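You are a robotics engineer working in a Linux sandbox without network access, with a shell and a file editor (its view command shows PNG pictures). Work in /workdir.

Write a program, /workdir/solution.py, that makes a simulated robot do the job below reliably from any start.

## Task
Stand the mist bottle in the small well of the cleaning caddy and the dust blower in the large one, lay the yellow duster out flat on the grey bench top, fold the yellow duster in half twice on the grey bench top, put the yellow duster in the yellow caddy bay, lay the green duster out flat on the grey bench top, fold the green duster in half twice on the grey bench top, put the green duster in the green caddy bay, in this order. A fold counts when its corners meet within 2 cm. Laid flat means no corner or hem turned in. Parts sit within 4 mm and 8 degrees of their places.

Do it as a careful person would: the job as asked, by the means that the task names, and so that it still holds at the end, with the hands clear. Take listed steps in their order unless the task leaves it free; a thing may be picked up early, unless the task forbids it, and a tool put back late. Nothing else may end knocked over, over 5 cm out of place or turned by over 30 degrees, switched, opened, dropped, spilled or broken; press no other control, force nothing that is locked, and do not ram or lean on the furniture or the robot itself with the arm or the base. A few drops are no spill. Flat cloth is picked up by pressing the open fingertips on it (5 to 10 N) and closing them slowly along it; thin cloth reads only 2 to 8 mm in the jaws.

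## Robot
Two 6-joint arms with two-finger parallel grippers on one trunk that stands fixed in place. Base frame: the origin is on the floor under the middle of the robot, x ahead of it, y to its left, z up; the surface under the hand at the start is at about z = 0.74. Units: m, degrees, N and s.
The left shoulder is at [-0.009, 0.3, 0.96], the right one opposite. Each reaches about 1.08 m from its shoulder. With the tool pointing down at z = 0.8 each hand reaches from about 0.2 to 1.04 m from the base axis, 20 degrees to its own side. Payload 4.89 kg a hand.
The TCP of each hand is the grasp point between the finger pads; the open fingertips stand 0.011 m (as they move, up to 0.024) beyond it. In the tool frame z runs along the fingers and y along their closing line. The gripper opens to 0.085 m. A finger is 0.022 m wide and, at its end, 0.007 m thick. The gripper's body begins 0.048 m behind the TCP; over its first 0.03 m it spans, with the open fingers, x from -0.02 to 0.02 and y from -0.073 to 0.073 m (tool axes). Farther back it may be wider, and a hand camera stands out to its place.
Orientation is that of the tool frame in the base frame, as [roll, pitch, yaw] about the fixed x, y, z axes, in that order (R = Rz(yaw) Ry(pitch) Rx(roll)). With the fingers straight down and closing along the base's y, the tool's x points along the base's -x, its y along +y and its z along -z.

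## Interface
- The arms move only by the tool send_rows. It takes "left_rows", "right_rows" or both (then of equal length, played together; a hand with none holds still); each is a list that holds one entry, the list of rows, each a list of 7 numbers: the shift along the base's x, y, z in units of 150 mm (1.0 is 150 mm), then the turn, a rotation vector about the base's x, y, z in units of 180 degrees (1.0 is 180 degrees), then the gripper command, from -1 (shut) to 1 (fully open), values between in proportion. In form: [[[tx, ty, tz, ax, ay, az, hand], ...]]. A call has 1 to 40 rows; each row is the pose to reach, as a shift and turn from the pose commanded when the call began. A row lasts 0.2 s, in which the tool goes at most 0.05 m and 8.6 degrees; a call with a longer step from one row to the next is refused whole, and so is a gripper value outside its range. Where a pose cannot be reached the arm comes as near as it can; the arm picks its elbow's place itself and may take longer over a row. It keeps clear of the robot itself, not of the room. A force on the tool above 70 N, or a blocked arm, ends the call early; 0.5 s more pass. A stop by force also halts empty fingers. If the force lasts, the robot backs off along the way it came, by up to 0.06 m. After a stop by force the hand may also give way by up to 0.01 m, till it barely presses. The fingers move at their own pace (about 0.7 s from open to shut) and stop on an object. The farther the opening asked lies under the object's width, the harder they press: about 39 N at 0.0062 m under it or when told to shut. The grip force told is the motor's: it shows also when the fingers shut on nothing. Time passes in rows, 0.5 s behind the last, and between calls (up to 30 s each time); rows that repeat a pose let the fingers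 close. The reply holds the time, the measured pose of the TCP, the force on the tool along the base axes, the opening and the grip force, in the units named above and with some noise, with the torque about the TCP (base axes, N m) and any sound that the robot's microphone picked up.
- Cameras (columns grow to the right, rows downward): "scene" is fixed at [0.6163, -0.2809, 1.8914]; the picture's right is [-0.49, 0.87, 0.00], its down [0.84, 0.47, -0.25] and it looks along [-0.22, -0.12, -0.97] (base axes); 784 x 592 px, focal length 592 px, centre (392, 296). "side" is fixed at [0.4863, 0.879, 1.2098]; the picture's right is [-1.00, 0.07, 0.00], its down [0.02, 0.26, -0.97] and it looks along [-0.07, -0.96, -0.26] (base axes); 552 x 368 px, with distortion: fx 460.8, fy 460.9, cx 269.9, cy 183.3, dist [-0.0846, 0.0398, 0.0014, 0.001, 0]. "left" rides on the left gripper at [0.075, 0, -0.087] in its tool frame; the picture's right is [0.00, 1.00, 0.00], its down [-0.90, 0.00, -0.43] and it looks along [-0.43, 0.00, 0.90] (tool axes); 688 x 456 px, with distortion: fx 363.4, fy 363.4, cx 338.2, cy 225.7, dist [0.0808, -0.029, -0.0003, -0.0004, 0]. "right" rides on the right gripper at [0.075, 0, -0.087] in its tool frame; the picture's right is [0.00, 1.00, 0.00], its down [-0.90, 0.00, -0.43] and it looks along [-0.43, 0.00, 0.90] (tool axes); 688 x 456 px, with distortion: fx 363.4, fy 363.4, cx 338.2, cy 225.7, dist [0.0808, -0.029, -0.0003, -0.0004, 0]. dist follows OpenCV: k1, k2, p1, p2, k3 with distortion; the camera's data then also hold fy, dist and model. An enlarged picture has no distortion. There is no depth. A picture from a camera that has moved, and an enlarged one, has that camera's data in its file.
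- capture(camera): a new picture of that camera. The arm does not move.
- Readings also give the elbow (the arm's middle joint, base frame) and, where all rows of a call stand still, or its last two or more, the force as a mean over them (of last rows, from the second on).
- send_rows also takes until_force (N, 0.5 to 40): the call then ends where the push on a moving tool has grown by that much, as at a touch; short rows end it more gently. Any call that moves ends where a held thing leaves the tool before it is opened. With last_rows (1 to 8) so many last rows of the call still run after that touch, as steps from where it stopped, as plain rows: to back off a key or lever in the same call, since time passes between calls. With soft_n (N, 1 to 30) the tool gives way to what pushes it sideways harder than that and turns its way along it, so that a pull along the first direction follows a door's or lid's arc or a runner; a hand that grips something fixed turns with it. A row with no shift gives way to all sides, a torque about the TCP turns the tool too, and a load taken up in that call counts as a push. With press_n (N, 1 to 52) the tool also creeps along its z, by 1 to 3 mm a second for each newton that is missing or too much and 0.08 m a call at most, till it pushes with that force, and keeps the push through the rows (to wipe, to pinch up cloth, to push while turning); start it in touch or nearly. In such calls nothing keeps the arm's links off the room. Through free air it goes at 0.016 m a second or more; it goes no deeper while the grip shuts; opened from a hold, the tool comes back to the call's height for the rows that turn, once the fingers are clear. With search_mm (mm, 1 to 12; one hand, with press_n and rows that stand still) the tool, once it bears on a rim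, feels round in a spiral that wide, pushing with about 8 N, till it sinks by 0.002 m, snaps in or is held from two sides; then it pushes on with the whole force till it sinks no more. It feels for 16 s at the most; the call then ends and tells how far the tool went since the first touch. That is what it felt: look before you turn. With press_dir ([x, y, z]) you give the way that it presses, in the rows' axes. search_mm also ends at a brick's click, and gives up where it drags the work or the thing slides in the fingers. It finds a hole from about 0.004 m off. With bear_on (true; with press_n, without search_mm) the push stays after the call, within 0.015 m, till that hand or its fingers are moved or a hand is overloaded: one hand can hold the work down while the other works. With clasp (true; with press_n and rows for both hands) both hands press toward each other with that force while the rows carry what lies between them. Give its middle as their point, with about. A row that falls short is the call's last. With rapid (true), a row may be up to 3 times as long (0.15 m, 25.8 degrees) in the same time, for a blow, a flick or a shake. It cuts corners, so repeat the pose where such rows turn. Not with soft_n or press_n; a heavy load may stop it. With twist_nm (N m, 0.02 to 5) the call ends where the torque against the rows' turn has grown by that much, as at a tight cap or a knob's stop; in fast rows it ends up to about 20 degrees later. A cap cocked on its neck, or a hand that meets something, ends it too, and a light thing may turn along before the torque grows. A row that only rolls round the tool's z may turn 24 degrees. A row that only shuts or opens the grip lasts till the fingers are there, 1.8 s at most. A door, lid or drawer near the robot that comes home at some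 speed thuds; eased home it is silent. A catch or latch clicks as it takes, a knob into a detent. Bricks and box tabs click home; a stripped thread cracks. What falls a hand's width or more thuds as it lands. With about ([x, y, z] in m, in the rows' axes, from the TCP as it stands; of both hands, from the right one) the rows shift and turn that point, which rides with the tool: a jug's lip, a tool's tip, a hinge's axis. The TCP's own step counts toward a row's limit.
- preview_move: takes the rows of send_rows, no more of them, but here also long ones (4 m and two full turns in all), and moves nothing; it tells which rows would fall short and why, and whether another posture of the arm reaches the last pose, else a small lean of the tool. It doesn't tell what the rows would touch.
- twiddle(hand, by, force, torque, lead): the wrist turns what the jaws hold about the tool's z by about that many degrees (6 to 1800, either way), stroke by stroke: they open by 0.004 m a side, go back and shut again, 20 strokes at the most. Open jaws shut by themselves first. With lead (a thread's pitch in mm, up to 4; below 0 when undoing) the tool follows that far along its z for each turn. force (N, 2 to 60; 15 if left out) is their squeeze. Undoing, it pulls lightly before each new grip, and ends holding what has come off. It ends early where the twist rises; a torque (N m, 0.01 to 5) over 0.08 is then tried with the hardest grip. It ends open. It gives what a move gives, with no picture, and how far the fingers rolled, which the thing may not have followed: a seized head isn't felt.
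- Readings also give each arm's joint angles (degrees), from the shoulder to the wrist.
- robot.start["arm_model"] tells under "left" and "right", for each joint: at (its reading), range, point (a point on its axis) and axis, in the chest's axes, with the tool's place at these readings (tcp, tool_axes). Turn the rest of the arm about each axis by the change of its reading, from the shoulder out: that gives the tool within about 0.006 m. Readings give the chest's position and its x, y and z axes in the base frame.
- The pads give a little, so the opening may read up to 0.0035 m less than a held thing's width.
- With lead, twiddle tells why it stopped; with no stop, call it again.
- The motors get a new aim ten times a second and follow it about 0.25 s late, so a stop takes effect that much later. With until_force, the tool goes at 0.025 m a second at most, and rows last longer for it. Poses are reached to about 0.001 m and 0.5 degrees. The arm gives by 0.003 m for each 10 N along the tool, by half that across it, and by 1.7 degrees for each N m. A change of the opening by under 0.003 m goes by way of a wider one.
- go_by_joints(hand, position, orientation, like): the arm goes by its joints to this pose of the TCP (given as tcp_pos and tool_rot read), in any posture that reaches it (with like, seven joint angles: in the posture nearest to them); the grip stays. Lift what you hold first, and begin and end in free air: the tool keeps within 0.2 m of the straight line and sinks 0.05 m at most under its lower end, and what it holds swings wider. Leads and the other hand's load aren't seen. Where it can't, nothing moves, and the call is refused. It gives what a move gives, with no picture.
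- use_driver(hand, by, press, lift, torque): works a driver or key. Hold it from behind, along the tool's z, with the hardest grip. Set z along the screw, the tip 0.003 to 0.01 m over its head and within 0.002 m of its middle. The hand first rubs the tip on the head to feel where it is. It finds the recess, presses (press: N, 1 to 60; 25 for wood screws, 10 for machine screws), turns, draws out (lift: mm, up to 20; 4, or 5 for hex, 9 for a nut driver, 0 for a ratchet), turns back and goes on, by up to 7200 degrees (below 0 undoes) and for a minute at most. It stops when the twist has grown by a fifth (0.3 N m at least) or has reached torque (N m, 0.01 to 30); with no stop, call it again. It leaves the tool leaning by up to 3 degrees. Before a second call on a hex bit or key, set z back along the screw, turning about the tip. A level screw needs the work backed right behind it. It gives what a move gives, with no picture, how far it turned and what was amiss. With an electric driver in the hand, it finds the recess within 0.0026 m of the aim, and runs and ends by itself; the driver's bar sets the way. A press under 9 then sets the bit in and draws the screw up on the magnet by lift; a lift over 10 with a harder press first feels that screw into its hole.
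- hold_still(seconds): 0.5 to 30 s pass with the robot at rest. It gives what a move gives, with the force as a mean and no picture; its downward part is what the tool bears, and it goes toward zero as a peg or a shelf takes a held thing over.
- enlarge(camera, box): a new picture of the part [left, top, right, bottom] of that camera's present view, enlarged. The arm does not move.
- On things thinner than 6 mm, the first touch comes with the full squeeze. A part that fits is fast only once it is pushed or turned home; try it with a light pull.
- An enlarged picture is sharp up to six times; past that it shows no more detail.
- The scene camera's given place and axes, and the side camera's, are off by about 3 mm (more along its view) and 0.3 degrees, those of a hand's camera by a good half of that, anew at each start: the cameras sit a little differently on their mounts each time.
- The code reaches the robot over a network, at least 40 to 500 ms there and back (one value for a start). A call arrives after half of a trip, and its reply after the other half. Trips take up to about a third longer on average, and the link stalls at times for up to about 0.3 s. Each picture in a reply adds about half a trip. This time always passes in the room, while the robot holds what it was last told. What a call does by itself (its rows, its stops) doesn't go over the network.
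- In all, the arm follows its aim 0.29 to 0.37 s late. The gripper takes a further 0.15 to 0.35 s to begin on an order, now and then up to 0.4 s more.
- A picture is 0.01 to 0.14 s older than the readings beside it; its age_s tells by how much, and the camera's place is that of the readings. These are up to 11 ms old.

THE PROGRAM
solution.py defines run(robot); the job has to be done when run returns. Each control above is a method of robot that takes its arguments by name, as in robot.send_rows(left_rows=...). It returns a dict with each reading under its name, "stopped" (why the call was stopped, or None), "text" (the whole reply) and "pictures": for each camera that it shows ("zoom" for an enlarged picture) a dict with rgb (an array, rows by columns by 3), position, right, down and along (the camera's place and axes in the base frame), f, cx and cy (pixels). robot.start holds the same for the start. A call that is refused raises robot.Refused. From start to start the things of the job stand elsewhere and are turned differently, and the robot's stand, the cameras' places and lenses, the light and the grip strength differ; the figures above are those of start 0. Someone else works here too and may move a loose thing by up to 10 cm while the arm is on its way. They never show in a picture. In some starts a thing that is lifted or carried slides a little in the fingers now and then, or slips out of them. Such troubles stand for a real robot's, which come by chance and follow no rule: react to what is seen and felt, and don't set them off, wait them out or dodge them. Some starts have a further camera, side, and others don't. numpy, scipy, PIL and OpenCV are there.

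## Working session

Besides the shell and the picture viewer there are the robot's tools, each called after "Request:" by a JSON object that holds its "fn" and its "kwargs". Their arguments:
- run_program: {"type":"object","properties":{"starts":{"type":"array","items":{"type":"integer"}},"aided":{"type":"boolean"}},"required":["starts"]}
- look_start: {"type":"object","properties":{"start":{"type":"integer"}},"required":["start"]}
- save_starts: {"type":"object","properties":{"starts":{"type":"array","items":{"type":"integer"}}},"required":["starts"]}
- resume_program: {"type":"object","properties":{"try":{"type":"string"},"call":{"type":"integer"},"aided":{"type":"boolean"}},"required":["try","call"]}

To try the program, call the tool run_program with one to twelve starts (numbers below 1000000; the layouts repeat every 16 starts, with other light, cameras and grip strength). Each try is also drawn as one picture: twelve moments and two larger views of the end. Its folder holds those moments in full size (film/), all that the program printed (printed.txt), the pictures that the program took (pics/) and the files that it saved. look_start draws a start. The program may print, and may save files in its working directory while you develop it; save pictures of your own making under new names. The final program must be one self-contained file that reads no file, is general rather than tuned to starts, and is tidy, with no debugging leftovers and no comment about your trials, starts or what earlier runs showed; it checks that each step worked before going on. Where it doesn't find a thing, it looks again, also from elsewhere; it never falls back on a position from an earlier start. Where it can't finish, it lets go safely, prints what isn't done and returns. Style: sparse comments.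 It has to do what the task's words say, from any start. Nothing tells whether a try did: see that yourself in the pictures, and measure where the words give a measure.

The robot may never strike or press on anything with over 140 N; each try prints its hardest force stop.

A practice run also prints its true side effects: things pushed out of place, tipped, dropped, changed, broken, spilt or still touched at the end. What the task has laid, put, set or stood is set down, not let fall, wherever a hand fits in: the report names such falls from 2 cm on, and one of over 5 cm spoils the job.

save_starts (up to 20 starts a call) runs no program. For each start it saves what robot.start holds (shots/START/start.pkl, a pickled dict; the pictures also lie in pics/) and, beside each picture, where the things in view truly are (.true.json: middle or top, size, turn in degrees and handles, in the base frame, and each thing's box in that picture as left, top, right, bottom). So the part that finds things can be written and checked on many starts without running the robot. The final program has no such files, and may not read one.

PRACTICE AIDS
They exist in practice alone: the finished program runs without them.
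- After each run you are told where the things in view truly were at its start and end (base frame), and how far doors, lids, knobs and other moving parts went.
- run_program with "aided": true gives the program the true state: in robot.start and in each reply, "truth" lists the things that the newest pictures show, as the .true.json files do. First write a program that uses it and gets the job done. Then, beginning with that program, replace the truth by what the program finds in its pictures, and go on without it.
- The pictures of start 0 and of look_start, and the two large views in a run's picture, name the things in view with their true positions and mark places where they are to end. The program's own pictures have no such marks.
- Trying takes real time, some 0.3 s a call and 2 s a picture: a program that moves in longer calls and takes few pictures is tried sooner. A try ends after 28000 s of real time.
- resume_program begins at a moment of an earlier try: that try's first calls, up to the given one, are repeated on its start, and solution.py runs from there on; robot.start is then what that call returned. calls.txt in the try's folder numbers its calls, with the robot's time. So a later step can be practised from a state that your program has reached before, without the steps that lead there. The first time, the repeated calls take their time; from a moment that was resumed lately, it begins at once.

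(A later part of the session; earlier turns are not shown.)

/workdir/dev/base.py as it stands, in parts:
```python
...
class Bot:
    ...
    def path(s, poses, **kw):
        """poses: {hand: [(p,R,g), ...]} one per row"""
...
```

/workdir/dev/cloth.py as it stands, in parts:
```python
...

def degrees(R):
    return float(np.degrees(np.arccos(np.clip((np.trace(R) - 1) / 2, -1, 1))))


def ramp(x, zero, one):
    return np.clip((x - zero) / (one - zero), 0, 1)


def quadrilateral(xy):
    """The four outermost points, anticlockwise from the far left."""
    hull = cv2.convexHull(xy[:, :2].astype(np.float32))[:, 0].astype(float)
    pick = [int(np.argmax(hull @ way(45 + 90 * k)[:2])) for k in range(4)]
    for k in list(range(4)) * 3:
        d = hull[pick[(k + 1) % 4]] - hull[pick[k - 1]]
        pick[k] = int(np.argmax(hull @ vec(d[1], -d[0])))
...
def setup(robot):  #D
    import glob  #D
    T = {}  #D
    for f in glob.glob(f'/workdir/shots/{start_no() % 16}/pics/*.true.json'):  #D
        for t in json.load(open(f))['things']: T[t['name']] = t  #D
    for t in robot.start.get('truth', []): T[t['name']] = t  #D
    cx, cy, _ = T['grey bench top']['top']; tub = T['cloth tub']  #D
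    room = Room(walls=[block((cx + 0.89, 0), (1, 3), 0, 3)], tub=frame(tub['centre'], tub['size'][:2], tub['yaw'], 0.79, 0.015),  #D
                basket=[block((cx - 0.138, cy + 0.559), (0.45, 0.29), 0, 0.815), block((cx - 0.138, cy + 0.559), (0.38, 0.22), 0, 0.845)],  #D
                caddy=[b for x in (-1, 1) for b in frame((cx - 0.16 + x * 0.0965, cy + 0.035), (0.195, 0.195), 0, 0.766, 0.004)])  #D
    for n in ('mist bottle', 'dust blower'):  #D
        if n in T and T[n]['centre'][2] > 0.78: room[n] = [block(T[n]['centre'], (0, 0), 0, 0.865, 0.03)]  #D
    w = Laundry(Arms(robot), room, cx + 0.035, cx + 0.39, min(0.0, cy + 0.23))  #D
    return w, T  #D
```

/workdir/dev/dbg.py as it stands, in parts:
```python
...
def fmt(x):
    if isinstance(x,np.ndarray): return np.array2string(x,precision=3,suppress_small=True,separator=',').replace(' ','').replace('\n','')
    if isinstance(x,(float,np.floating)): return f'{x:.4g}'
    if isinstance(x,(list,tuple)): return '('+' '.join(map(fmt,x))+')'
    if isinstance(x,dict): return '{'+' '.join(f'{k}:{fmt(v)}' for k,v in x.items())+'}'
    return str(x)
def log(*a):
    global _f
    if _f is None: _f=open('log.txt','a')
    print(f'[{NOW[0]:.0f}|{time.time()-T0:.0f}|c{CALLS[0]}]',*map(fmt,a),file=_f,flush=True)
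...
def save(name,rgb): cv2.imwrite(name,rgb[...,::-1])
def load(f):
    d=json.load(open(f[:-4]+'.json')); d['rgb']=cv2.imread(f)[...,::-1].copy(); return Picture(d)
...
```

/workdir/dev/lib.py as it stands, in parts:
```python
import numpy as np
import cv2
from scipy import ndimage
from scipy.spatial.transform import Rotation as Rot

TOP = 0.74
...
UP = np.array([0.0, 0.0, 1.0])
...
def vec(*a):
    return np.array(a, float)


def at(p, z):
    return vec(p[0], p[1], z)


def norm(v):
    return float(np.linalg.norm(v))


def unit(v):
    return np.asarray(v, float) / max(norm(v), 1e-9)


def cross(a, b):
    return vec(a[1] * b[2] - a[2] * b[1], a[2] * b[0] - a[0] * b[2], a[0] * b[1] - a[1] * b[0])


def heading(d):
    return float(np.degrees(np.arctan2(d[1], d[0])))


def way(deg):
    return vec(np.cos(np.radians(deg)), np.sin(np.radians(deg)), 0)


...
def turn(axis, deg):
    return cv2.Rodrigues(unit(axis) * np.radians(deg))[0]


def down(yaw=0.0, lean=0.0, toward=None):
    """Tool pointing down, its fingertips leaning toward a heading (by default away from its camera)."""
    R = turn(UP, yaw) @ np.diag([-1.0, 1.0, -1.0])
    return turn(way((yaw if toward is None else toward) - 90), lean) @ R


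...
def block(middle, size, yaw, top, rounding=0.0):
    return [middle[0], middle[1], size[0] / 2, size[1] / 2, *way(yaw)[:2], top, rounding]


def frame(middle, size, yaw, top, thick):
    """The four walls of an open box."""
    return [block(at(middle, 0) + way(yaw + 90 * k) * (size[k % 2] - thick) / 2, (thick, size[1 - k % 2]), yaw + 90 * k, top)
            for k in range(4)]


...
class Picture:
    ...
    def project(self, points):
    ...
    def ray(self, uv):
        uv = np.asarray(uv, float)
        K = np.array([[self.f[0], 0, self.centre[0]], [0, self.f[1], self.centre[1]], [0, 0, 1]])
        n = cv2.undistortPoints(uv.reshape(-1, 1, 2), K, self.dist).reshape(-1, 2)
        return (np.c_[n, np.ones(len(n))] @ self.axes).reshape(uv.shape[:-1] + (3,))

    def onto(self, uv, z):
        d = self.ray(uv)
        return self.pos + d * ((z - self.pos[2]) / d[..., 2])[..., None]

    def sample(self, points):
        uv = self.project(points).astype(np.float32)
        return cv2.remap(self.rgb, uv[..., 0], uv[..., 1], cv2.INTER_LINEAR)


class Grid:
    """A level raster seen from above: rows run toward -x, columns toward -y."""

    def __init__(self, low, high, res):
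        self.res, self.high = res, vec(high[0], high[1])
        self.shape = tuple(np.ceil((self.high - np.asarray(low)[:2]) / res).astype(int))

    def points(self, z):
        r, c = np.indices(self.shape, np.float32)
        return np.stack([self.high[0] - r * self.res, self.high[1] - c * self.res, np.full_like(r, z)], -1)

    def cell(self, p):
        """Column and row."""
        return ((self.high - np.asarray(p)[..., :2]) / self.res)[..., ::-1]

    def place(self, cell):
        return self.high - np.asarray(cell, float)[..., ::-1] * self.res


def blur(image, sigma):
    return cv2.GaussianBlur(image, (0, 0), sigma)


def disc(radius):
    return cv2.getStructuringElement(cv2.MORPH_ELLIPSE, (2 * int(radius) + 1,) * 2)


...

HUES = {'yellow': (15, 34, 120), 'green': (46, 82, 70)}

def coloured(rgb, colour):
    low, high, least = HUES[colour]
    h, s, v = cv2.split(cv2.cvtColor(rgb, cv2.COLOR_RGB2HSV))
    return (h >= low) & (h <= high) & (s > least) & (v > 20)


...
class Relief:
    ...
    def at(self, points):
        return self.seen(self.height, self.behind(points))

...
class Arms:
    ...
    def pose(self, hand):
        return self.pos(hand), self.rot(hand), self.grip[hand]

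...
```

View /tmp/m.png

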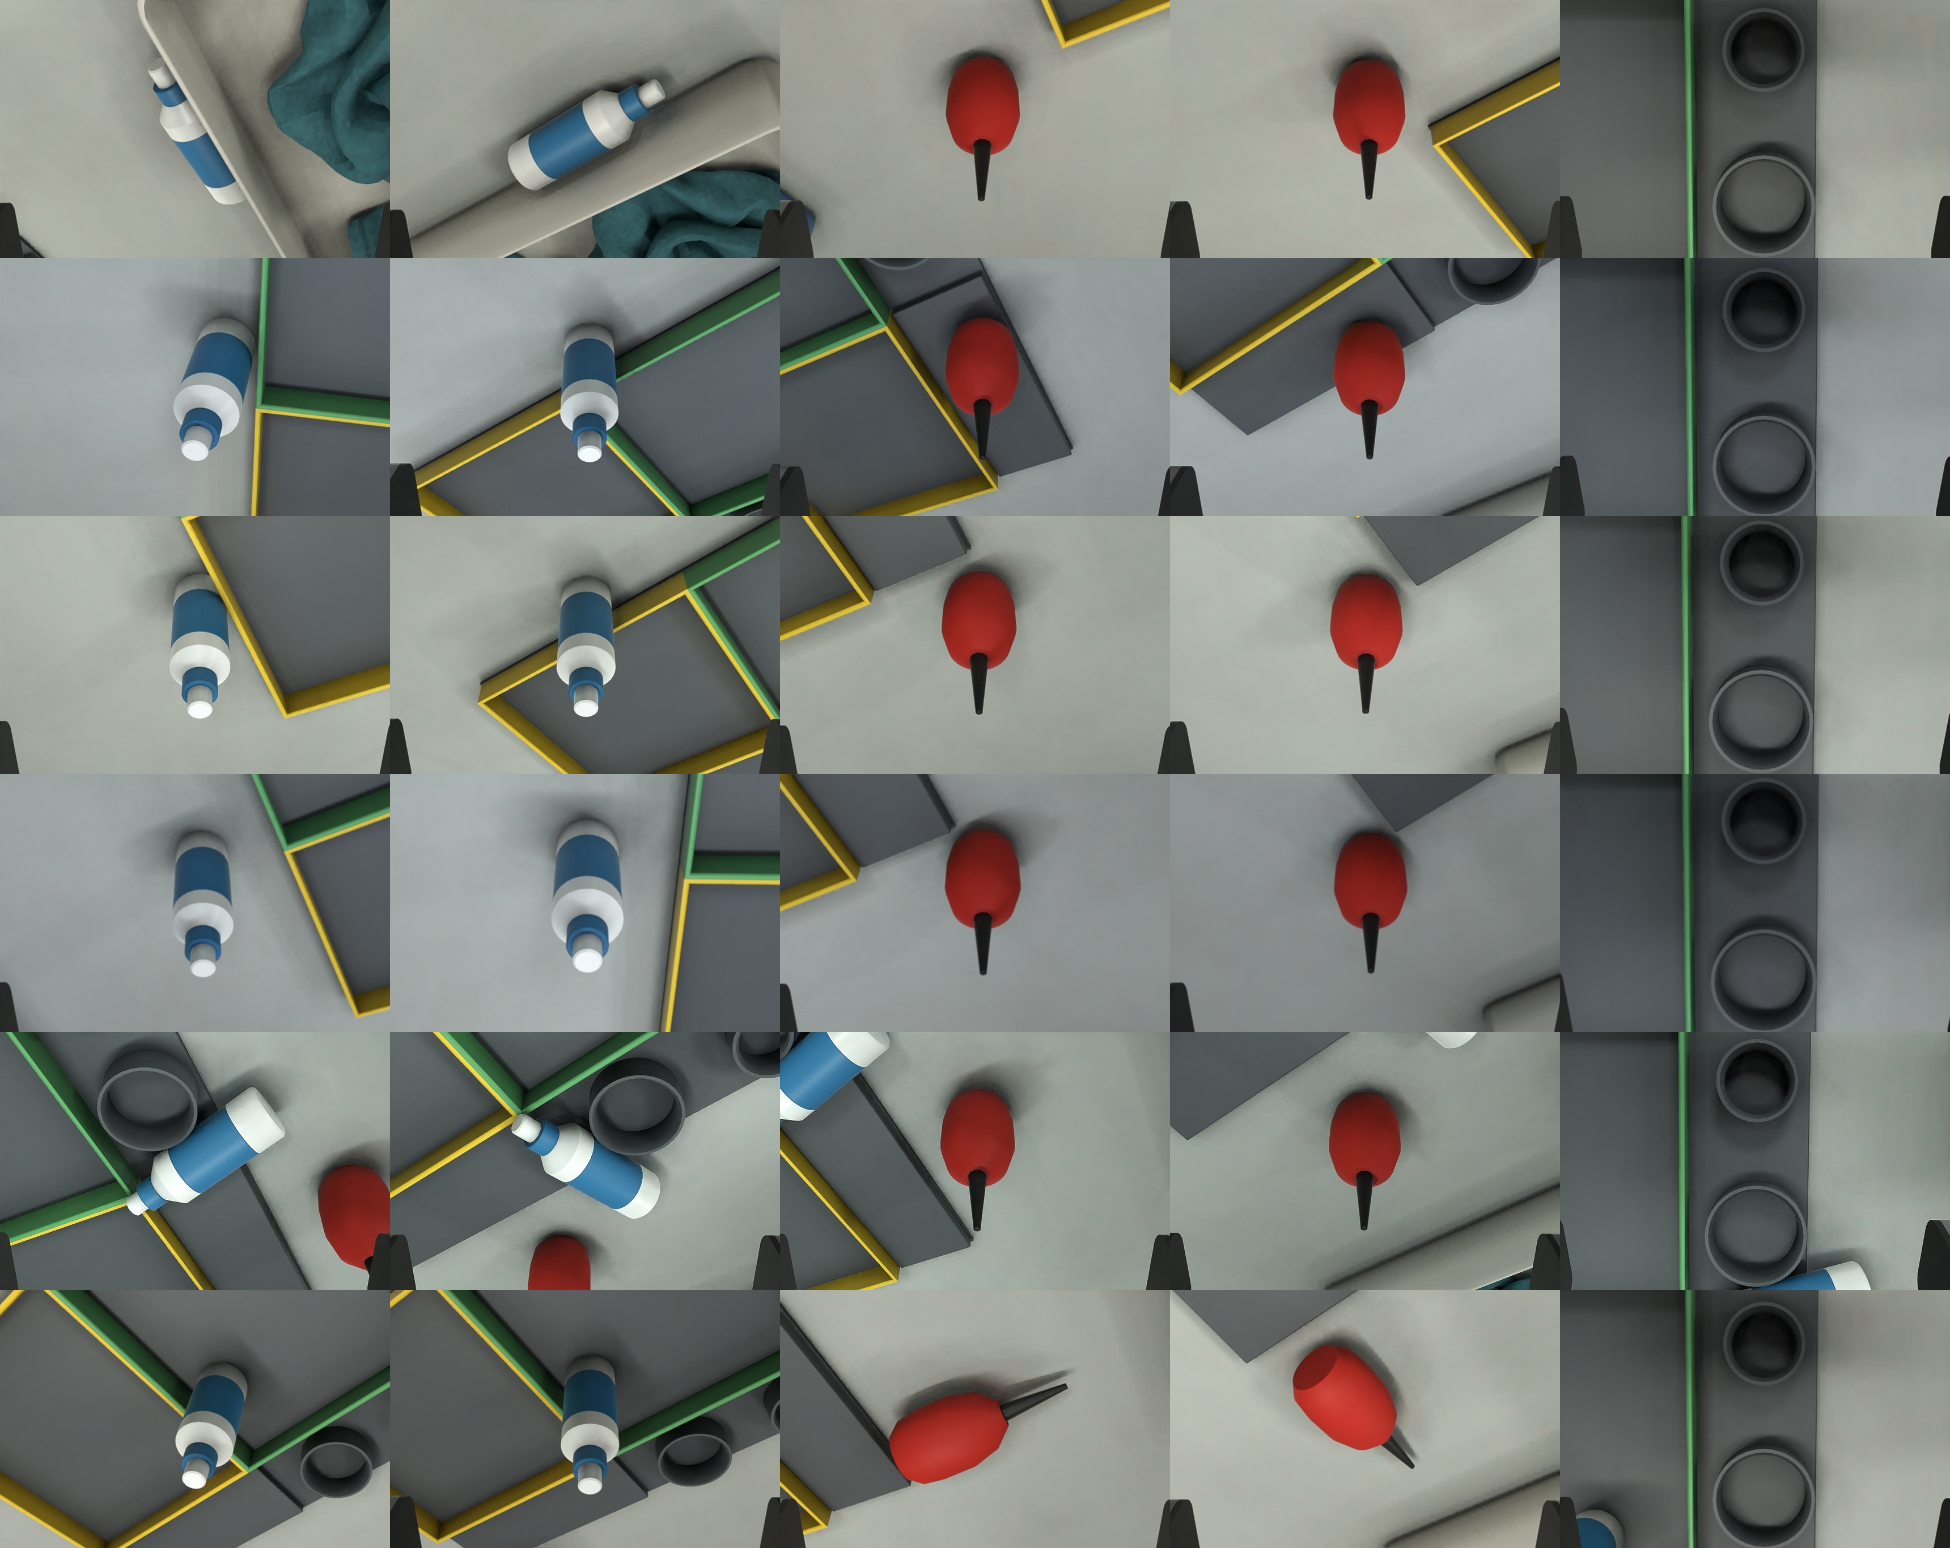

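```bash
cd /workdir; cp dev/lib.py dev/lib_020.py; cp dev/cloth.py dev/cloth_020.py
python3 - <<'E'
s=open('dev/lib.py').read()
s=s.replace('''        return cv2.remap(self.rgb, uv[..., 0], uv[..., 1], cv2.INTER_LINEAR)
''','''        return cv2.remap(self.rgb, uv[..., 0], uv[..., 1], cv2.INTER_LINEAR)

    def balanced(self):
        """The picture with its light greys made neutral and of one brightness."""
        pixels = self.rgb[::4, ::4].reshape(-1, 3).astype(np.float32)
        grey = pixels[np.ptp(pixels, axis=1) < 0.27 * pixels.max(1)]
        light = grey[grey.sum(1) >= np.percentile(grey.sum(1), 70)] if len(grey) else pixels + 1
        return Picture({**self.data, 'rgb': np.clip(self.rgb * (170 / np.median(light, 0)), 0, 255).astype(np.uint8)})

    def toward(self, point, half, n):
        """An n by n picture, from the same place, of what lies within half of the point."""
        along = unit(point - self.pos)
        right = unit(cross(self.axes[1], along))
        view = Picture(dict(rgb=None, position=self.pos, right=right, down=cross(along, right), along=along,
                            f=n / 2 * norm(point - self.pos) / half, cx=n / 2, cy=n / 2))
        view.rgb = self.sample(self.pos + view.ray(np.dstack(np.meshgrid(range(n), range(n)))))
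        return view
''')
s=s.replace("HUES = {'yellow': (15, 34, 120), 'green': (46, 82, 70)}","HUES = {'yellow': (15, 34, 120), 'green': (46, 82, 70), 'blue': (97, 116, 85), 'red': (170, 10, 110)}")
s=s.replace("    return (h >= low) & (h <= high) & (s > least) & (v > 20)","    return ((h.astype(int) - low) % 180 <= (high - low) % 180) & (s > least) & (v > 20)")
s=s.replace("from scipy import ndimage\n","from scipy import ndimage\nfrom scipy.optimize import minimize\n")
s=s.replace("import numpy as np\n","import functools\nimport itertools\nfrom collections import namedtuple\n\nimport numpy as np\n",1)
s=s.replace('''def down(yaw=0.0''','''def degrees(R):
    return float(np.degrees(np.arccos(np.clip((np.trace(R) - 1) / 2, -1, 1))))


def ramp(x, zero, one):
    return np.clip((x - zero) / (one - zero), 0, 1)


def righting(axis):
    """The shortest turn that stands this axis upright."""
    return turn(cross(axis, UP) + vec(1e-9, 0, 0), np.degrees(np.arccos(np.clip(axis[2], -1, 1))))


def down(yaw=0.0''')
open('dev/lib.py','w').write(s)
E
cat > dev/sight.py <<'E'
from dbg import *  #D
RIM = TOP + 0.026
FLOOR = TOP + 0.004
BAYS = {'yellow': vec(0.0965, -0.037, 0), 'green': vec(-0.0965, -0.037, 0)}
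BAY = (0.194, 0.196)
TONES = ('none', 'white', 'black', *HUES)

Pose = namedtuple('Pose', 'p R')


def lathe(*rings):
    return np.array([way(a) * r + UP * h for h, r in rings for a in range(0, 360, 20)])


def cuboid(slab, low):
    x, y, long, wide, c, s, top, _ = slab
    return np.array([(x + c * a - s * b, y + s * a + c * b, z - TOP) for a in (-long, long) for b in (-wide, wide) for z in (low, top)])


def border(middle, size, rounding=0.0):
    """Points along a rectangle, without its corners."""
    half = np.array(size) / 2
    return np.array([middle + way(90 * k) * half[k % 2] + way(90 * k + 90) * t
                     for k in range(4) for t in np.arange(rounding - half[1 - k % 2], half[1 - k % 2] - rounding, 0.004)])


def climb(score, steps):
    """The change, of about the size of these steps, that scores best."""
    x = np.zeros(len(steps))
    for size in (1, -0.3):
        simplex = x + size * np.vstack([np.zeros(len(x)), np.eye(len(x))])
        x = minimize(lambda x: -score(x * steps), x, method='Nelder-Mead',
                     options=dict(initial_simplex=simplex, xatol=0.02, fatol=np.inf, maxfev=50 * len(x))).x
    return x * steps


class Sighting:
    """A picture of a thing's surroundings, and how well each pixel fits each paint; what is black may be a finger."""

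    def __init__(self, picture, middle, half, n):
        self.view = picture.toward(middle, half, n)
        rgb = self.view.rgb
        hues = [coloured(rgb, colour) for colour in HUES]
        vivid = np.any(hues, axis=0)
        dark = (rgb.max(2) < 58) & ~vivid
        white = np.where(vivid, -0.7, 0.3 * ramp(rgb.min(2), 60, 130))
        black = np.where(dark, 0.7 * rgb.any(2), -0.4)
        self.fits = np.array([0 * white, white, black, *(np.where(hue, 1, -0.5 * ~dark) for hue in hues)], np.float32).reshape(len(TONES), -1)

    def marks(self, parts, pose):
        """The fit of each pixel that the parts would cover."""
        canvas = np.zeros(self.view.rgb.shape[:2], np.uint8)
        placed = [(tone, pose.p + points @ pose.R.T) for tone, points in parts]
        for tone, points in sorted(placed, key=lambda part: -norm(part[1].mean(0) - self.view.pos)):
            cv2.fillConvexPoly(canvas, cv2.convexHull((self.view.project(points) * 16).astype(np.int32)), TONES.index(tone), shift=4)
        self.canvas = canvas  #D
        covered = np.flatnonzero(canvas)
        return self.fits[canvas.ravel()[covered], covered]


class Shape:
    """A rigid thing made of painted convex parts."""

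    def __init__(self, parts, middle, half, n):
        self.parts, self.middle, self.half, self.n = parts, middle, half, n

    def sightings(self, pictures, pose):
        return [Sighting(picture, pose.p + pose.R @ self.middle, self.half, self.n) for picture in pictures]

    def score(self, sightings, pose):
        return sum(s.marks(self.parts, pose).sum() for s in sightings)

    def quality(self, sightings, pose):
        """Near 1 where the pictures show the thing in this pose."""
        marks = np.concatenate([s.marks(self.parts, pose) for s in sightings])
        return float(marks.sum() / (np.abs(marks).sum() + 0.003 * self.n ** 2))

    def fit(self, pictures, pose, steps):
        """The quality and the best pose nearby; steps give the freedom in x, y, z and in turns about the thing's own axes."""
        sightings, free = self.sightings(pictures, pose), np.flatnonzero(steps)

        def moved(change):
            x = np.zeros(6)
            x[free] = change
            R = pose.R @ cv2.Rodrigues(x[3:])[0]
            return Pose(pose.p + x[:3] + (pose.R - R) @ self.middle, R)

        best = moved(climb(lambda x: self.score(sightings, moved(x)), np.array(steps)[free]))
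        self.last = sightings  #D
        return self.quality(sightings, best), best


Grip = namedtuple('Grip', 'height width angle depth cost')


class Part(Shape):
    """A round thing that belongs in a well of the caddy."""

    def __init__(self, name, colour, sections, well, grips):
        super().__init__([(tone, lathe(*rings)) for tone, *rings in sections], UP * 0.045, 0.1, 220)
        self.name, self.colour, self.well, self.grips = name, colour, well, grips
        self.rings = sorted({ring for _, *rings in sections for ring in rings})

    def blocks(self, pose):
        axis = pose.R[:, 2]
        return [block(pose.p + axis * h, (0, 0), 0, pose.p[2] + axis[2] * h + r * norm(axis[:2]), r) for h, r in self.rings]

    def refit(self, pictures, pose):
        return self.fit(pictures, pose, (0.005, 0.005, 0.005, 0.12, 0.12, 0))

    def search(self, pictures):
        """(quality, pose) for the likeliest patches of its colour, standing or lying; best first."""
        found = []
        for picture in pictures:
            _, _, stats, middles = cv2.connectedComponentsWithStats(coloured(picture.rgb, self.colour).astype(np.uint8))
            for area, uv in zip(stats[1:, 4], middles[1:]):
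                p = picture.onto(uv, TOP + 0.047)
                if not (0.0001 < area * (norm(p - picture.pos) / picture.f[0]) ** 2 < 0.006 and 0.15 < p[0] < 1.1 and abs(p[1]) < 1):
                    continue
                poses = [Pose(p - self.middle, np.eye(3))]
                poses += [Pose(picture.onto(uv, TOP + 0.023) - R @ self.middle, R) for R in (turn(way(a), 90) for a in range(0, 360, 30))]
                sightings = self.sightings(pictures, poses[0])
                found.append(max(((self.score(sightings, pose), pose) for pose in poses), key=lambda x: x[0]))
        found = [self.refit(pictures, pose) for _, pose in sorted(found, key=lambda x: -x[0])[:3]]
        return sorted(found, key=lambda x: -self.score(self.sightings(pictures, x[1]), x[1]))


BOTTLE = Part('mist bottle', 'blue',
              [('white', (0, 0.017), (0.003, 0.0185), (0.02, 0.0185)), ('blue', (0.02, 0.0185), (0.043, 0.0185), (0.066, 0.0185)),
               ('white', (0.066, 0.0185), (0.078, 0.0185), (0.09, 0.0095)), ('blue', (0.09, 0.0105), (0.102, 0.0105)),
               ('white', (0.102, 0.007), (0.113, 0.007))], vec(-0.15, 0.1, 0),
              [Grip(0.066, 0.037, 0, 0.015, 0), Grip(0.058, 0.037, 45, 0.01, 0.2), Grip(0.058, 0.037, 62, 0.01, 0.2),
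               Grip(0.099, 0.021, 45, 0.007, 1.5), Grip(0.099, 0.021, 62, 0.007, 1.5)])
BLOWER = Part('dust blower', 'red',
              [('red', (0, 0.0155), (0.012, 0.021), (0.03, 0.025), (0.05, 0.0245), (0.068, 0.018), (0.075, 0.009)),
               ('black', (0.075, 0.005), (0.096, 0.0035), (0.118, 0.002))], vec(-0.06, 0.1, 0),
              [Grip(0.046, 0.05, 40, 0.012, 0), Grip(0.046, 0.05, 50, 0.012, 0), Grip(0.046, 0.05, 62, 0.012, 0)])
PLATE = block((0.0965, 0.098), (0.194, 0.074), 0, TOP + 0.012)
CADDY = Shape([(colour, cuboid(wall, FLOOR)) for colour, middle in BAYS.items() for wall in frame(middle, BAY, 0, RIM, 0.004)]
              + [('none', cuboid(PLATE, TOP))], vec(-0.03, 0, 0.02), 0.28, 480)


def ridges(rgb):
    grey = np.log(cv2.cvtColor(rgb, cv2.COLOR_RGB2GRAY).astype(np.float32) + 4)
    clear = cv2.erode((rgb.max(2) > 45).astype(np.uint8), disc(5))
    return np.clip(blur(grey, 0.8) - blur(grey, 3), -0.08, 0.08) / 0.08 * clear


def streaks(rgb, colour):
    mask = coloured(rgb, colour).astype(np.float32)
    return blur(mask, 1) - blur(mask, 8)


BENCH = Grid((0.12, -1.05), (1.16, 0.75), 0.002)


def locate(layers, yaws):
    """The mean response and the level pose at which each layer's points fall best on its map of the bench."""
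    best, coarse = None, [cv2.resize(blur(response, 1.5), None, fx=0.5, fy=0.5, interpolation=cv2.INTER_NEAREST) for response, _ in layers]
    for yaw in yaws:
        total = 0
        for response, (_, points) in zip(coarse, layers):
            kernel = np.zeros((141, 141), np.float32)
            kernel[tuple(np.round(70 - (points @ turn(UP, yaw).T)[:, :2] / BENCH.res / 2).astype(int).T)] = 1
            total = total + cv2.filter2D(response, -1, kernel / kernel.sum(), borderType=cv2.BORDER_CONSTANT)
        _, value, _, cell = cv2.minMaxLoc(total)
        if not best or value > best[0]:
            best = value, vec(*BENCH.place(2 * np.array(cell)), yaw)

    def score(change):
        x, y, yaw = best[1] + change
        return np.mean([ndimage.map_coordinates(response, BENCH.cell(points @ turn(UP, yaw).T + (x, y, 0)).T[::-1], order=1).mean()
                        for response, points in layers])

    change = climb(score, vec(0.003, 0.003, 1.5))
    return score(change), Pose(at(best[1] + change, TOP), turn(UP, (best[1] + change)[2]))


def overhead(pictures, z, response):
    """The pictures' mean response at each place of the bench, at height z."""
    shown = [picture.sample(BENCH.points(z)) for picture in pictures]
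    return sum(map(response, shown)) / np.maximum(1, sum((rgb.max(2) > 45).astype(np.float32) for rgb in shown))


def find_caddy(pictures):
    layers = [(overhead(pictures, RIM - 0.004, functools.partial(streaks, colour=colour)), border(middle, np.subtract(BAY, 0.004)))
              for colour, middle in BAYS.items()]
    return CADDY.fit(pictures, locate(layers, range(-40, 41, 4))[1], (0.003, 0.003, 0, 0, 0, 0.015))
E
cat > /tmp/t1.py <<'E'
import sys; sys.path.insert(0,'/workdir/dev')
from sight import *
def L(s,n): 
    d,t=pickle.load(open(f'/workdir/runs/016_start{s}/{n}.pkl','rb')); return Picture(d).balanced()
def truth(L):
    import glob; T={}
    for f in glob.glob(f'/workdir/shots/{L%16}/pics/*.true.json'):
        for t in json.load(open(f))['things']: T[t['name']]=t
    return T
def overlay(shape,pose):
    out=[]
    for s in shape.last:
        s.marks(shape.parts,pose); im=cv2.resize(s.view.rgb,None,fx=2,fy=2); c=cv2.resize(s.canvas,None,fx=2,fy=2,interpolation=0)
        e=(c!=np.roll(c,1,0))|(c!=np.roll(c,1,1)); im[e]=(255,0,255); out.append(im)
    return out
if __name__=='__main__':
  rows=[]
  for s in (3,4,5,10,12,15):
    T=truth(s); S=[L(s,'S_left'),L(s,'S_right')]
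    t=time.time(); q,c=find_caddy(S); print(s,'caddy',fmt(q),fmt((c.p-T['cleaning caddy']['centre'])[:2]*1000),fmt(heading(c.R[:,0])),round(time.time()-t,1))
    q,c=find_caddy([L(s,'C')]); print('   C',fmt(q),fmt((c.p-T['cleaning caddy']['centre'])[:2]*1000),fmt(heading(c.R[:,0])))
    row=[]
    for part,n in ((BOTTLE,'bo'),(BLOWER,'bl')):
        t=time.time(); f=part.search(S); H=part.rings[-1][0]
        err=lambda p:fmt(((p.p+p.R[:,2]*H/2)-T[part.name]['centre'])*1000)+' tilt '+fmt(np.degrees(np.arccos(p.R[2,2])))
        print('  ',n,[(round(q,2),err(p)) for q,p in f],round(time.time()-t,1))
        t=time.time(); q,p=part.refit([L(s,n+'0'),L(s,n+'1')],f[0][1]); print('     close',fmt(q),err(p),round(time.time()-t,1)); row+=overlay(part,p)
    rows.append(np.hstack(row))
  save('/tmp/m.png',np.vstack(rows[:2]+rows[4:]))
E
python3 /tmp/t1.py
```

```text
3 caddy 0.6825 [-0.906,2.489] 0.04575 1.7
   C 0.7368 [-1.482,0.664] -0.1243
   bo [(0.78, '[27.564,2.464,10.321] tilt 84.82'), (0.49, '[147.953,177.606,12.825] tilt 87.19'), (0.46, '[64.919,155.978,5.906] tilt 96.49')] 2.3
     close 0.5835 [29.621,-1.99,1.828] tilt 82.34 0.3
   bl [(0.73, '[26.056,-11.079,-35.737] tilt 89.92')] 0.3
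     close 0.7458 [24.296,-11.363,-30.02] tilt 93.37 0.3
4 caddy 0.7162 [2.26,0.112] 0.08814 1.3
   C 0.7291 [1.2,0.492] -0.1895
   bo [(0.44, '[-20.474,-2.987,-17.161] tilt 83.76'), (0.42, '[5.04,1.005,-20.509] tilt 99.12'), (0.44, '[-69.322,617.279,-24.94] tilt 101.7')] 2.8
     close 0.4366 [-25.288,-11.696,-24.005] tilt 80.67 0.3
   bl [(0.93, '[0.892,-1.197,-3.884] tilt 0.7792'), (0.93, '[0.979,-1.402,-3.19] tilt 0.983'), (0.69, '[373.955,714.835,-39.139] tilt 118.4')] 0.9
     close 0.9455 [-0.62,0.914,-1.797] tilt 0.9173 0.2
5 caddy 0.6899 [-0.698,-2.469] -0.2016 1.2
   C 0.7791 [-1.618,-1.818] -0.2039
   bo [(0.39, '[4.931,-10.18,-28.828] tilt 93.08'), (0.53, '[16.721,562.519,-13.744] tilt 89.6'), (0.49, '[-220.296,676.994,-30.26] tilt 87.99')] 2.8
     close 0.5366 [8.151,-4.555,-42.109] tilt 97.5 0.3
   bl [(0.86, '[0.752,-1.841,-1.685] tilt 1.697'), (0.74, '[14.843,12.89,-22.968] tilt 84.37'), (0.69, '[221.702,640.377,12.991] tilt 108.1')] 0.9
     close 0.9448 [-0.256,-1.471,-4.216] tilt 1.503 0.2
10 caddy 0.7336 [-3.043,1.853] 0.07459 1.3
   C 0.7474 [-1.902,0.95] -0.09418
   bo [(0.51, '[-3.86,1.293,-26.144] tilt 123.4'), (0.51, '[-3.573,1.631,-26.137] tilt 123'), (0.52, '[109.334,604.094,-37.427] tilt 88.28')] 2.7
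     close 0.5336 [-16.878,5.993,-11.988] tilt 104.2 0.3
   bl [(0.88, '[-4.872,0.733,1.097] tilt 0.3231'), (0.67, '[-22.224,-2.607,-33.421] tilt 98.43')] 0.6
     close 0.9467 [-1.584,1.494,-3.2] tilt 1.648 0.2
12 caddy 0.7536 [-0.218,-1.375] 0.1092 1.2
   C 0.75 [-1.04,-2.527] -0.005734
   bo [(0.91, '[-4.021,4.477,9.946] tilt 93.89'), (0.51, '[110.196,307.366,2.053] tilt 97.12'), (0.45, '[118.754,351.435,-1.931] tilt 94.27')] 3.4
     close 0.8814 [0.756,-0.448,-1.564] tilt 84.03 0.3
   bl [(0.86, '[-1.379,1.583,-2.404] tilt 1.611')] 0.3
     close 0.9448 [0.337,-2.494,-3.658] tilt 0.8321 0.2
15 caddy 0.6445 [1.375,-0.1] -0.163 1.4
   C 0.6931 [0.175,1.37] -0.2223
   bo [(0.44, '[7.147,-12.84,-42.815] tilt 89'), (0.4, '[6.504,-10.331,-40.556] tilt 89.04'), (0.5, '[-87.68,428.546,60.434] tilt 98.91')] 3.8
     close 0.4629 [6.99,-4.873,-57.881] tilt 104 0.3
   bl [(0.85, '[6.317,-48.376,-1.393] tilt 95.44'), (0.7, '[291.3,607.2,47.462] tilt 25.85'), (0.69, '[304.329,568.144,77.227] tilt 91.88')] 0.9
     close 0.8768 [2.145,-47.458,1.11] tilt 97.44 0.2
```

```bash
cd /workdir; cat > /tmp/t2.py <<'E'
import sys; sys.path.insert(0,'/tmp')
from t1 import *
rows=[]
for s in (3,4,12,15):
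    T=truth(s); row=[]
    for part,n in ((BOTTLE,'bo'),(BLOWER,'bl')):
        t=T[part.name]; H=part.rings[-1][0]; pics=[L(s,n+'0'),L(s,n+'1')]
        c=np.array(t['centre']); best=[]
        for R in ([np.eye(3)] if t['tilt']<10 else [turn(way(a),t['tilt']) for a in range(0,360,30)]):
            q,p=part.refit(pics,Pose(c-R[:,2]*H/2,R)); best.append((part.score(part.last,p),q,p))
        sc,q,p=max(best,key=lambda x:x[0]); q,p=part.refit(pics,p)
        print(s,n,[round(b[0]) for b in best],fmt(q),fmt((p.p+p.R[:,2]*H/2-c)*1000),fmt(np.degrees(np.arccos(p.R[2,2]))),t['tilt']); row+=overlay(part,p)
    rows.append(np.hstack(row))
save('/tmp/m.png',np.vstack(rows))
E
python3 /tmp/t2.py
```

```text
3 bo [2346, 2281, 2770, 2591, 2544, 2282, 2256, 3107, 3808, 3876, 2797, 2364] 0.7459 [0.339,-0.073,-1.718] 89.68 90
3 bl [6256] 0.9491 [-0.114,0.229,-4.358] 0.8453 0
4 bo [3697] 0.8695 [-0.044,0.367,1.987] 0.6678 0
4 bl [6275] 0.9499 [-0.54,0.862,-2.178] 0.8476 0
12 bo [5158, 5061, 3588, 3609, 3476, 3357, 3716, -476, 4135, 3750, 3718, 5228] 0.8877 [0.253,-0.428,-1.492] 83.83 82
12 bl [6198] 0.9458 [0.212,-2.459,-4.084] 0.7808 0
15 bo [3851] 0.9123 [0.748,2.739,-1.016] 0.6755 0
15 bl [7516, 7042, 6998, 7056, 7610, 7692, 7828, 7971, 8190, 7670, 7686, 7586] 0.9427 [0.395,-1.124,0.55] 98.75 97
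```

View /tmp/m.png

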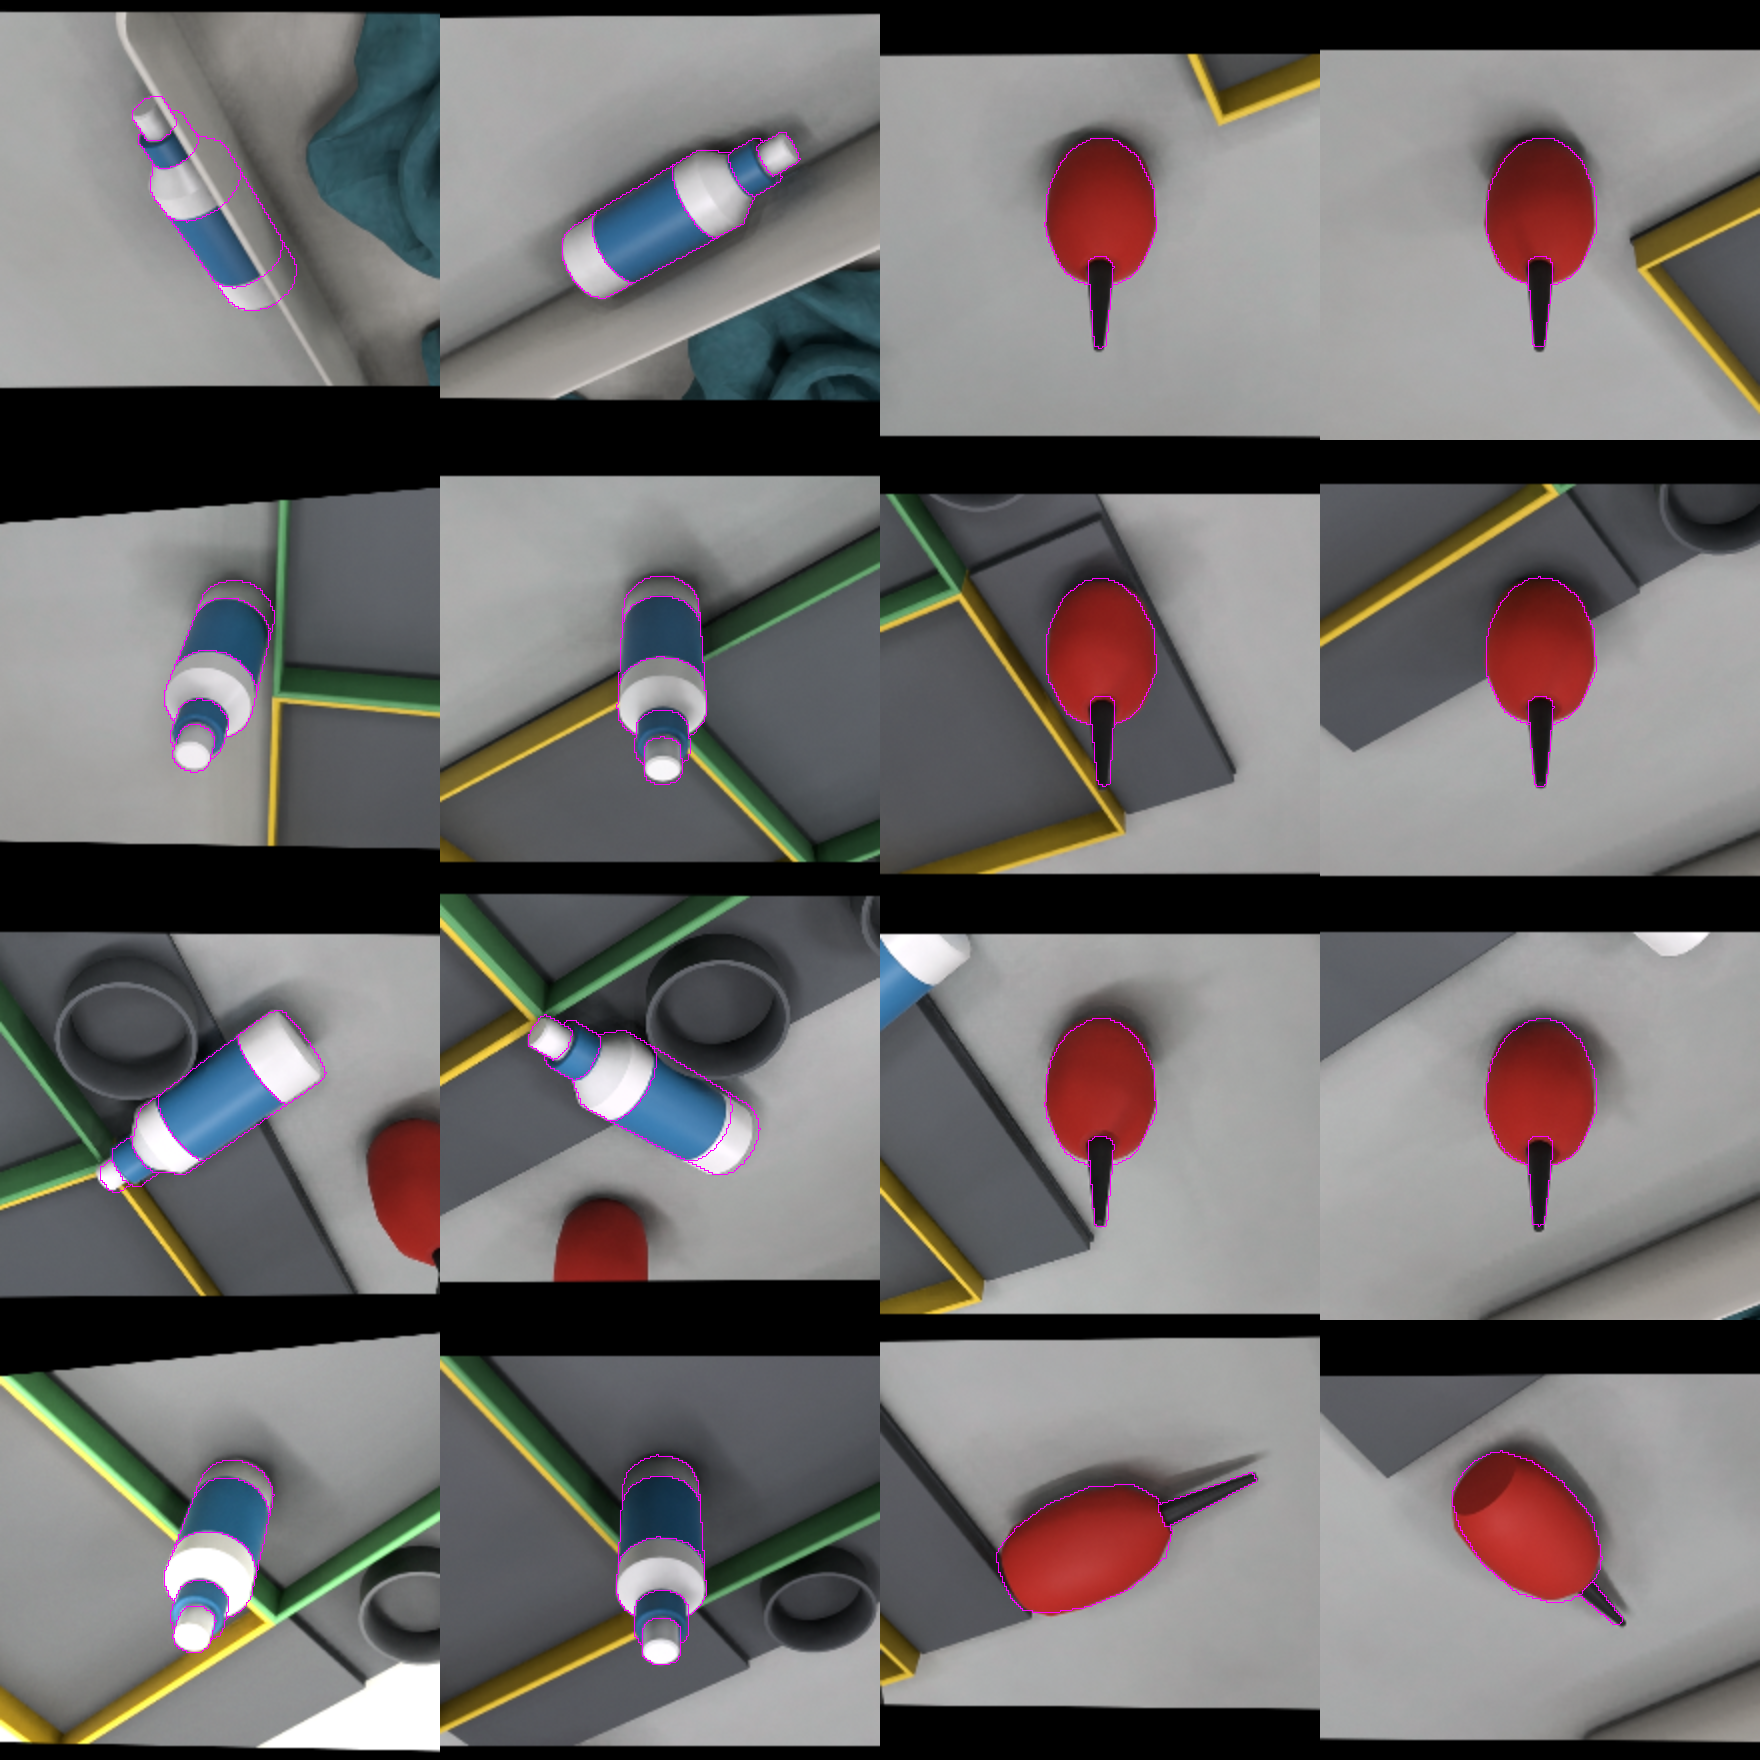

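```bash
cd /workdir; cat > /tmp/t3.py <<'E'
import sys; sys.path.insert(0,'/tmp')
from t1 import *
def tune(part,n,make,x0,step):
    data=[]; part.n=300
    for s in (3,4,5,10,12,15):
        T=truth(s); t=T[part.name]; H=part.rings[-1][0]; pics=[L(s,n+'0'),L(s,n+'1')]; c=np.array(t['centre'])
        if s==3 and n=='bo': pics=pics[1:]
        best=[]
        for R in ([np.eye(3)] if t['tilt']<10 else [turn(way(a),t['tilt']) for a in range(0,360,30)]):
            q,p=part.refit(pics,Pose(c-R[:,2]*H/2,R)); best.append((part.score(part.last,p),q,p))
        data.append([pics,max(best,key=lambda x:x[0])[2],c,H])
    x=np.array(x0)
    for it in range(4):
        S=[part.sightings(d[0],d[1]) for d in data]
        def f(dx):
            part.parts=[(t,lathe(*r)) for t,*r in make(x+dx)]
            return sum(part.score(s,d[1]) for s,d in zip(S,data))
        x=x+climb(f,np.full(len(x),step)); sc=f(0*x)
        for d in data: d[1]=part.refit(d[0],d[1])[1]
        e=np.array([d[1].p+d[1].R[:,2]*d[3]/2-d[2] for d in data]); ax=np.mean([a@d[1].R[:,2] for a,d in zip(e,data)])
        print(n,round(sc),np.round(x*1000,1),'axial',round(ax*1000,1))
        if it<3:
            for d in data: d[1]=Pose(d[1].p-d[1].R[:,2]*ax,d[1].R)
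    print(np.round(e*1000,1))
tune(BLOWER,'bl',lambda x:[('red',(x[0],x[1]),(0.012,x[2]),(0.03,x[3]),(0.05,x[4]),(0.066,x[5]),(x[6],x[7])),('black',(x[6],x[8]),(x[9],x[10]))],[0,.0155,.021,.025,.0245,.018,.075,.009,.005,.118,.002],0.001)
tune(BOTTLE,'bo',lambda x:[('white',(0,x[0]),(x[1],x[0])),('blue',(x[1],x[0]),(x[2],x[0])),('white',(x[2],x[0]),(x[3],x[0]),(x[4],x[5])),('blue',(x[4],x[5]),(x[6],x[5])),('white',(x[6],0.007),(0.113,0.007))],[.0185,.02,.066,.078,.09,.0105,.102],0.001)
E
python3 /tmp/t3.py
```

```text
bl 75136 [ -0.9  14.2  23.4  25.1  24.5  19.5  78.    8.6   4.6 118.5   2.2] axial -3.6
bl 74703 [ -0.7  18.8  24.1  25.   23.7  17.5  75.4   8.2   4.9 118.4   1.6] axial -0.2
bl 74770 [ -0.5  19.1  24.   25.   23.6  17.5  75.4   7.9   4.9 118.4   1.4] axial -0.1
bl 74779 [ -0.4  19.1  24.   25.   23.5  17.5  75.4   7.7   4.9 118.3   1.4] axial -0.1
[[ 0.2  0.2 -1.4]
 [-0.2  1.   1.1]
 [-0.  -1.4 -1.4]
 [-1.2  1.6 -0.1]
 [ 0.3 -2.4 -0.5]
 [ 0.1  1.9  0.8]]
bo 43530 [ 19.2  20.9  67.3  80.2  88.3  10.  101.2] axial -46.3
bo 9681 [10.  42.3 59.2 88.6 91.6 -1.9 95.2] axial -9.2
bo 24228 [14.2 38.3 56.2 91.3 95.5 -6.9 95.2] axial 0.5
bo 139133 [177.9 195.3  35.8 322.1   6.1  27.2 -32.8] axial 0.0
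[[-105.1 -159.1  203.5]
 [  -0.9   -1.5   58.9]
 [  -3.8   -1.    56.3]
 [  -3.     4.2   59.2]
 [  12.6  -45.6   16.4]
 [  -4.8    3.1   58.3]]
```

```bash
cd /workdir; python3 - <<'E'
s=open('dev/sight.py').read()
s=s.replace("white = np.where(vivid, -0.7, 0.3 * ramp(rgb.min(2), 60, 130))","white = -0.7 * vivid")
open('dev/sight.py','w').write(s)
s=open('/tmp/t3.py').read()
s=s.replace("        if s==3 and n=='bo': pics=pics[1:]\n","        if s==3 and n=='bo': continue\n")
s=s.replace("[('red',(x[0],x[1]),(0.012,x[2]),(0.03,x[3]),(0.05,x[4]),(0.066,x[5]),(x[6],x[7])),('black',(x[6],x[8]),(x[9],x[10]))],[0,.0155,.021,.025,.0245,.018,.075,.009,.005,.118,.002]","[('red',(0,x[0]),(x[1],x[2]),(x[3],x[4]),(x[5],x[6]),(x[7],x[8])),('black',(x[7],.005),(.118,.002))],[.019,.014,.025,.045,.025,.066,.0175,.075,.008]")
open('/tmp/t3.py','w').write(s)
E
python3 /tmp/t3.py
```

```text
bl 75166 [15.8 12.3 23.6 46.3 25.2 66.3 19.4 78.5  7.3] axial -3.4
bl 74623 [19.5 13.2 24.3 46.2 24.8 65.2 17.8 75.5  7.1] axial -0.2
bl 74614 [19.5 13.6 24.4 45.9 24.8 65.1 17.9 75.6  7. ] axial -0.2
bl 74588 [19.5 14.1 24.5 45.6 24.8 64.8 18.  75.5  6.9] axial -0.1
[[ 0.2  0.3 -1.1]
 [-0.2  1.1  1.1]
 [ 0.3 -1.3 -1.2]
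 [-1.1  1.7  0.1]
 [ 0.4 -2.5 -0.3]
 [-0.1  1.2  1.1]]
bo 28065 [ 18.4  19.8  67.   78.8  88.4  10.1 101.7] axial -0.2
bo 28159 [ 18.3  19.8  66.8  79.   88.3  10.1 101.4] axial 0.0
bo 28243 [ 18.3  19.9  66.7  78.9  88.3  10.1 101.4] axial -0.1
bo 28225 [ 18.3  20.   66.7  79.3  87.9  10.  101.4] axial 0.0
[[-0.2  0.6  1.5]
 [-0.3 -1.2 -1.2]
 [-1.2  1.4 -0.5]
 [ 1.1 -0.9 -1.2]
 [ 0.3  2.4 -0.7]]
```

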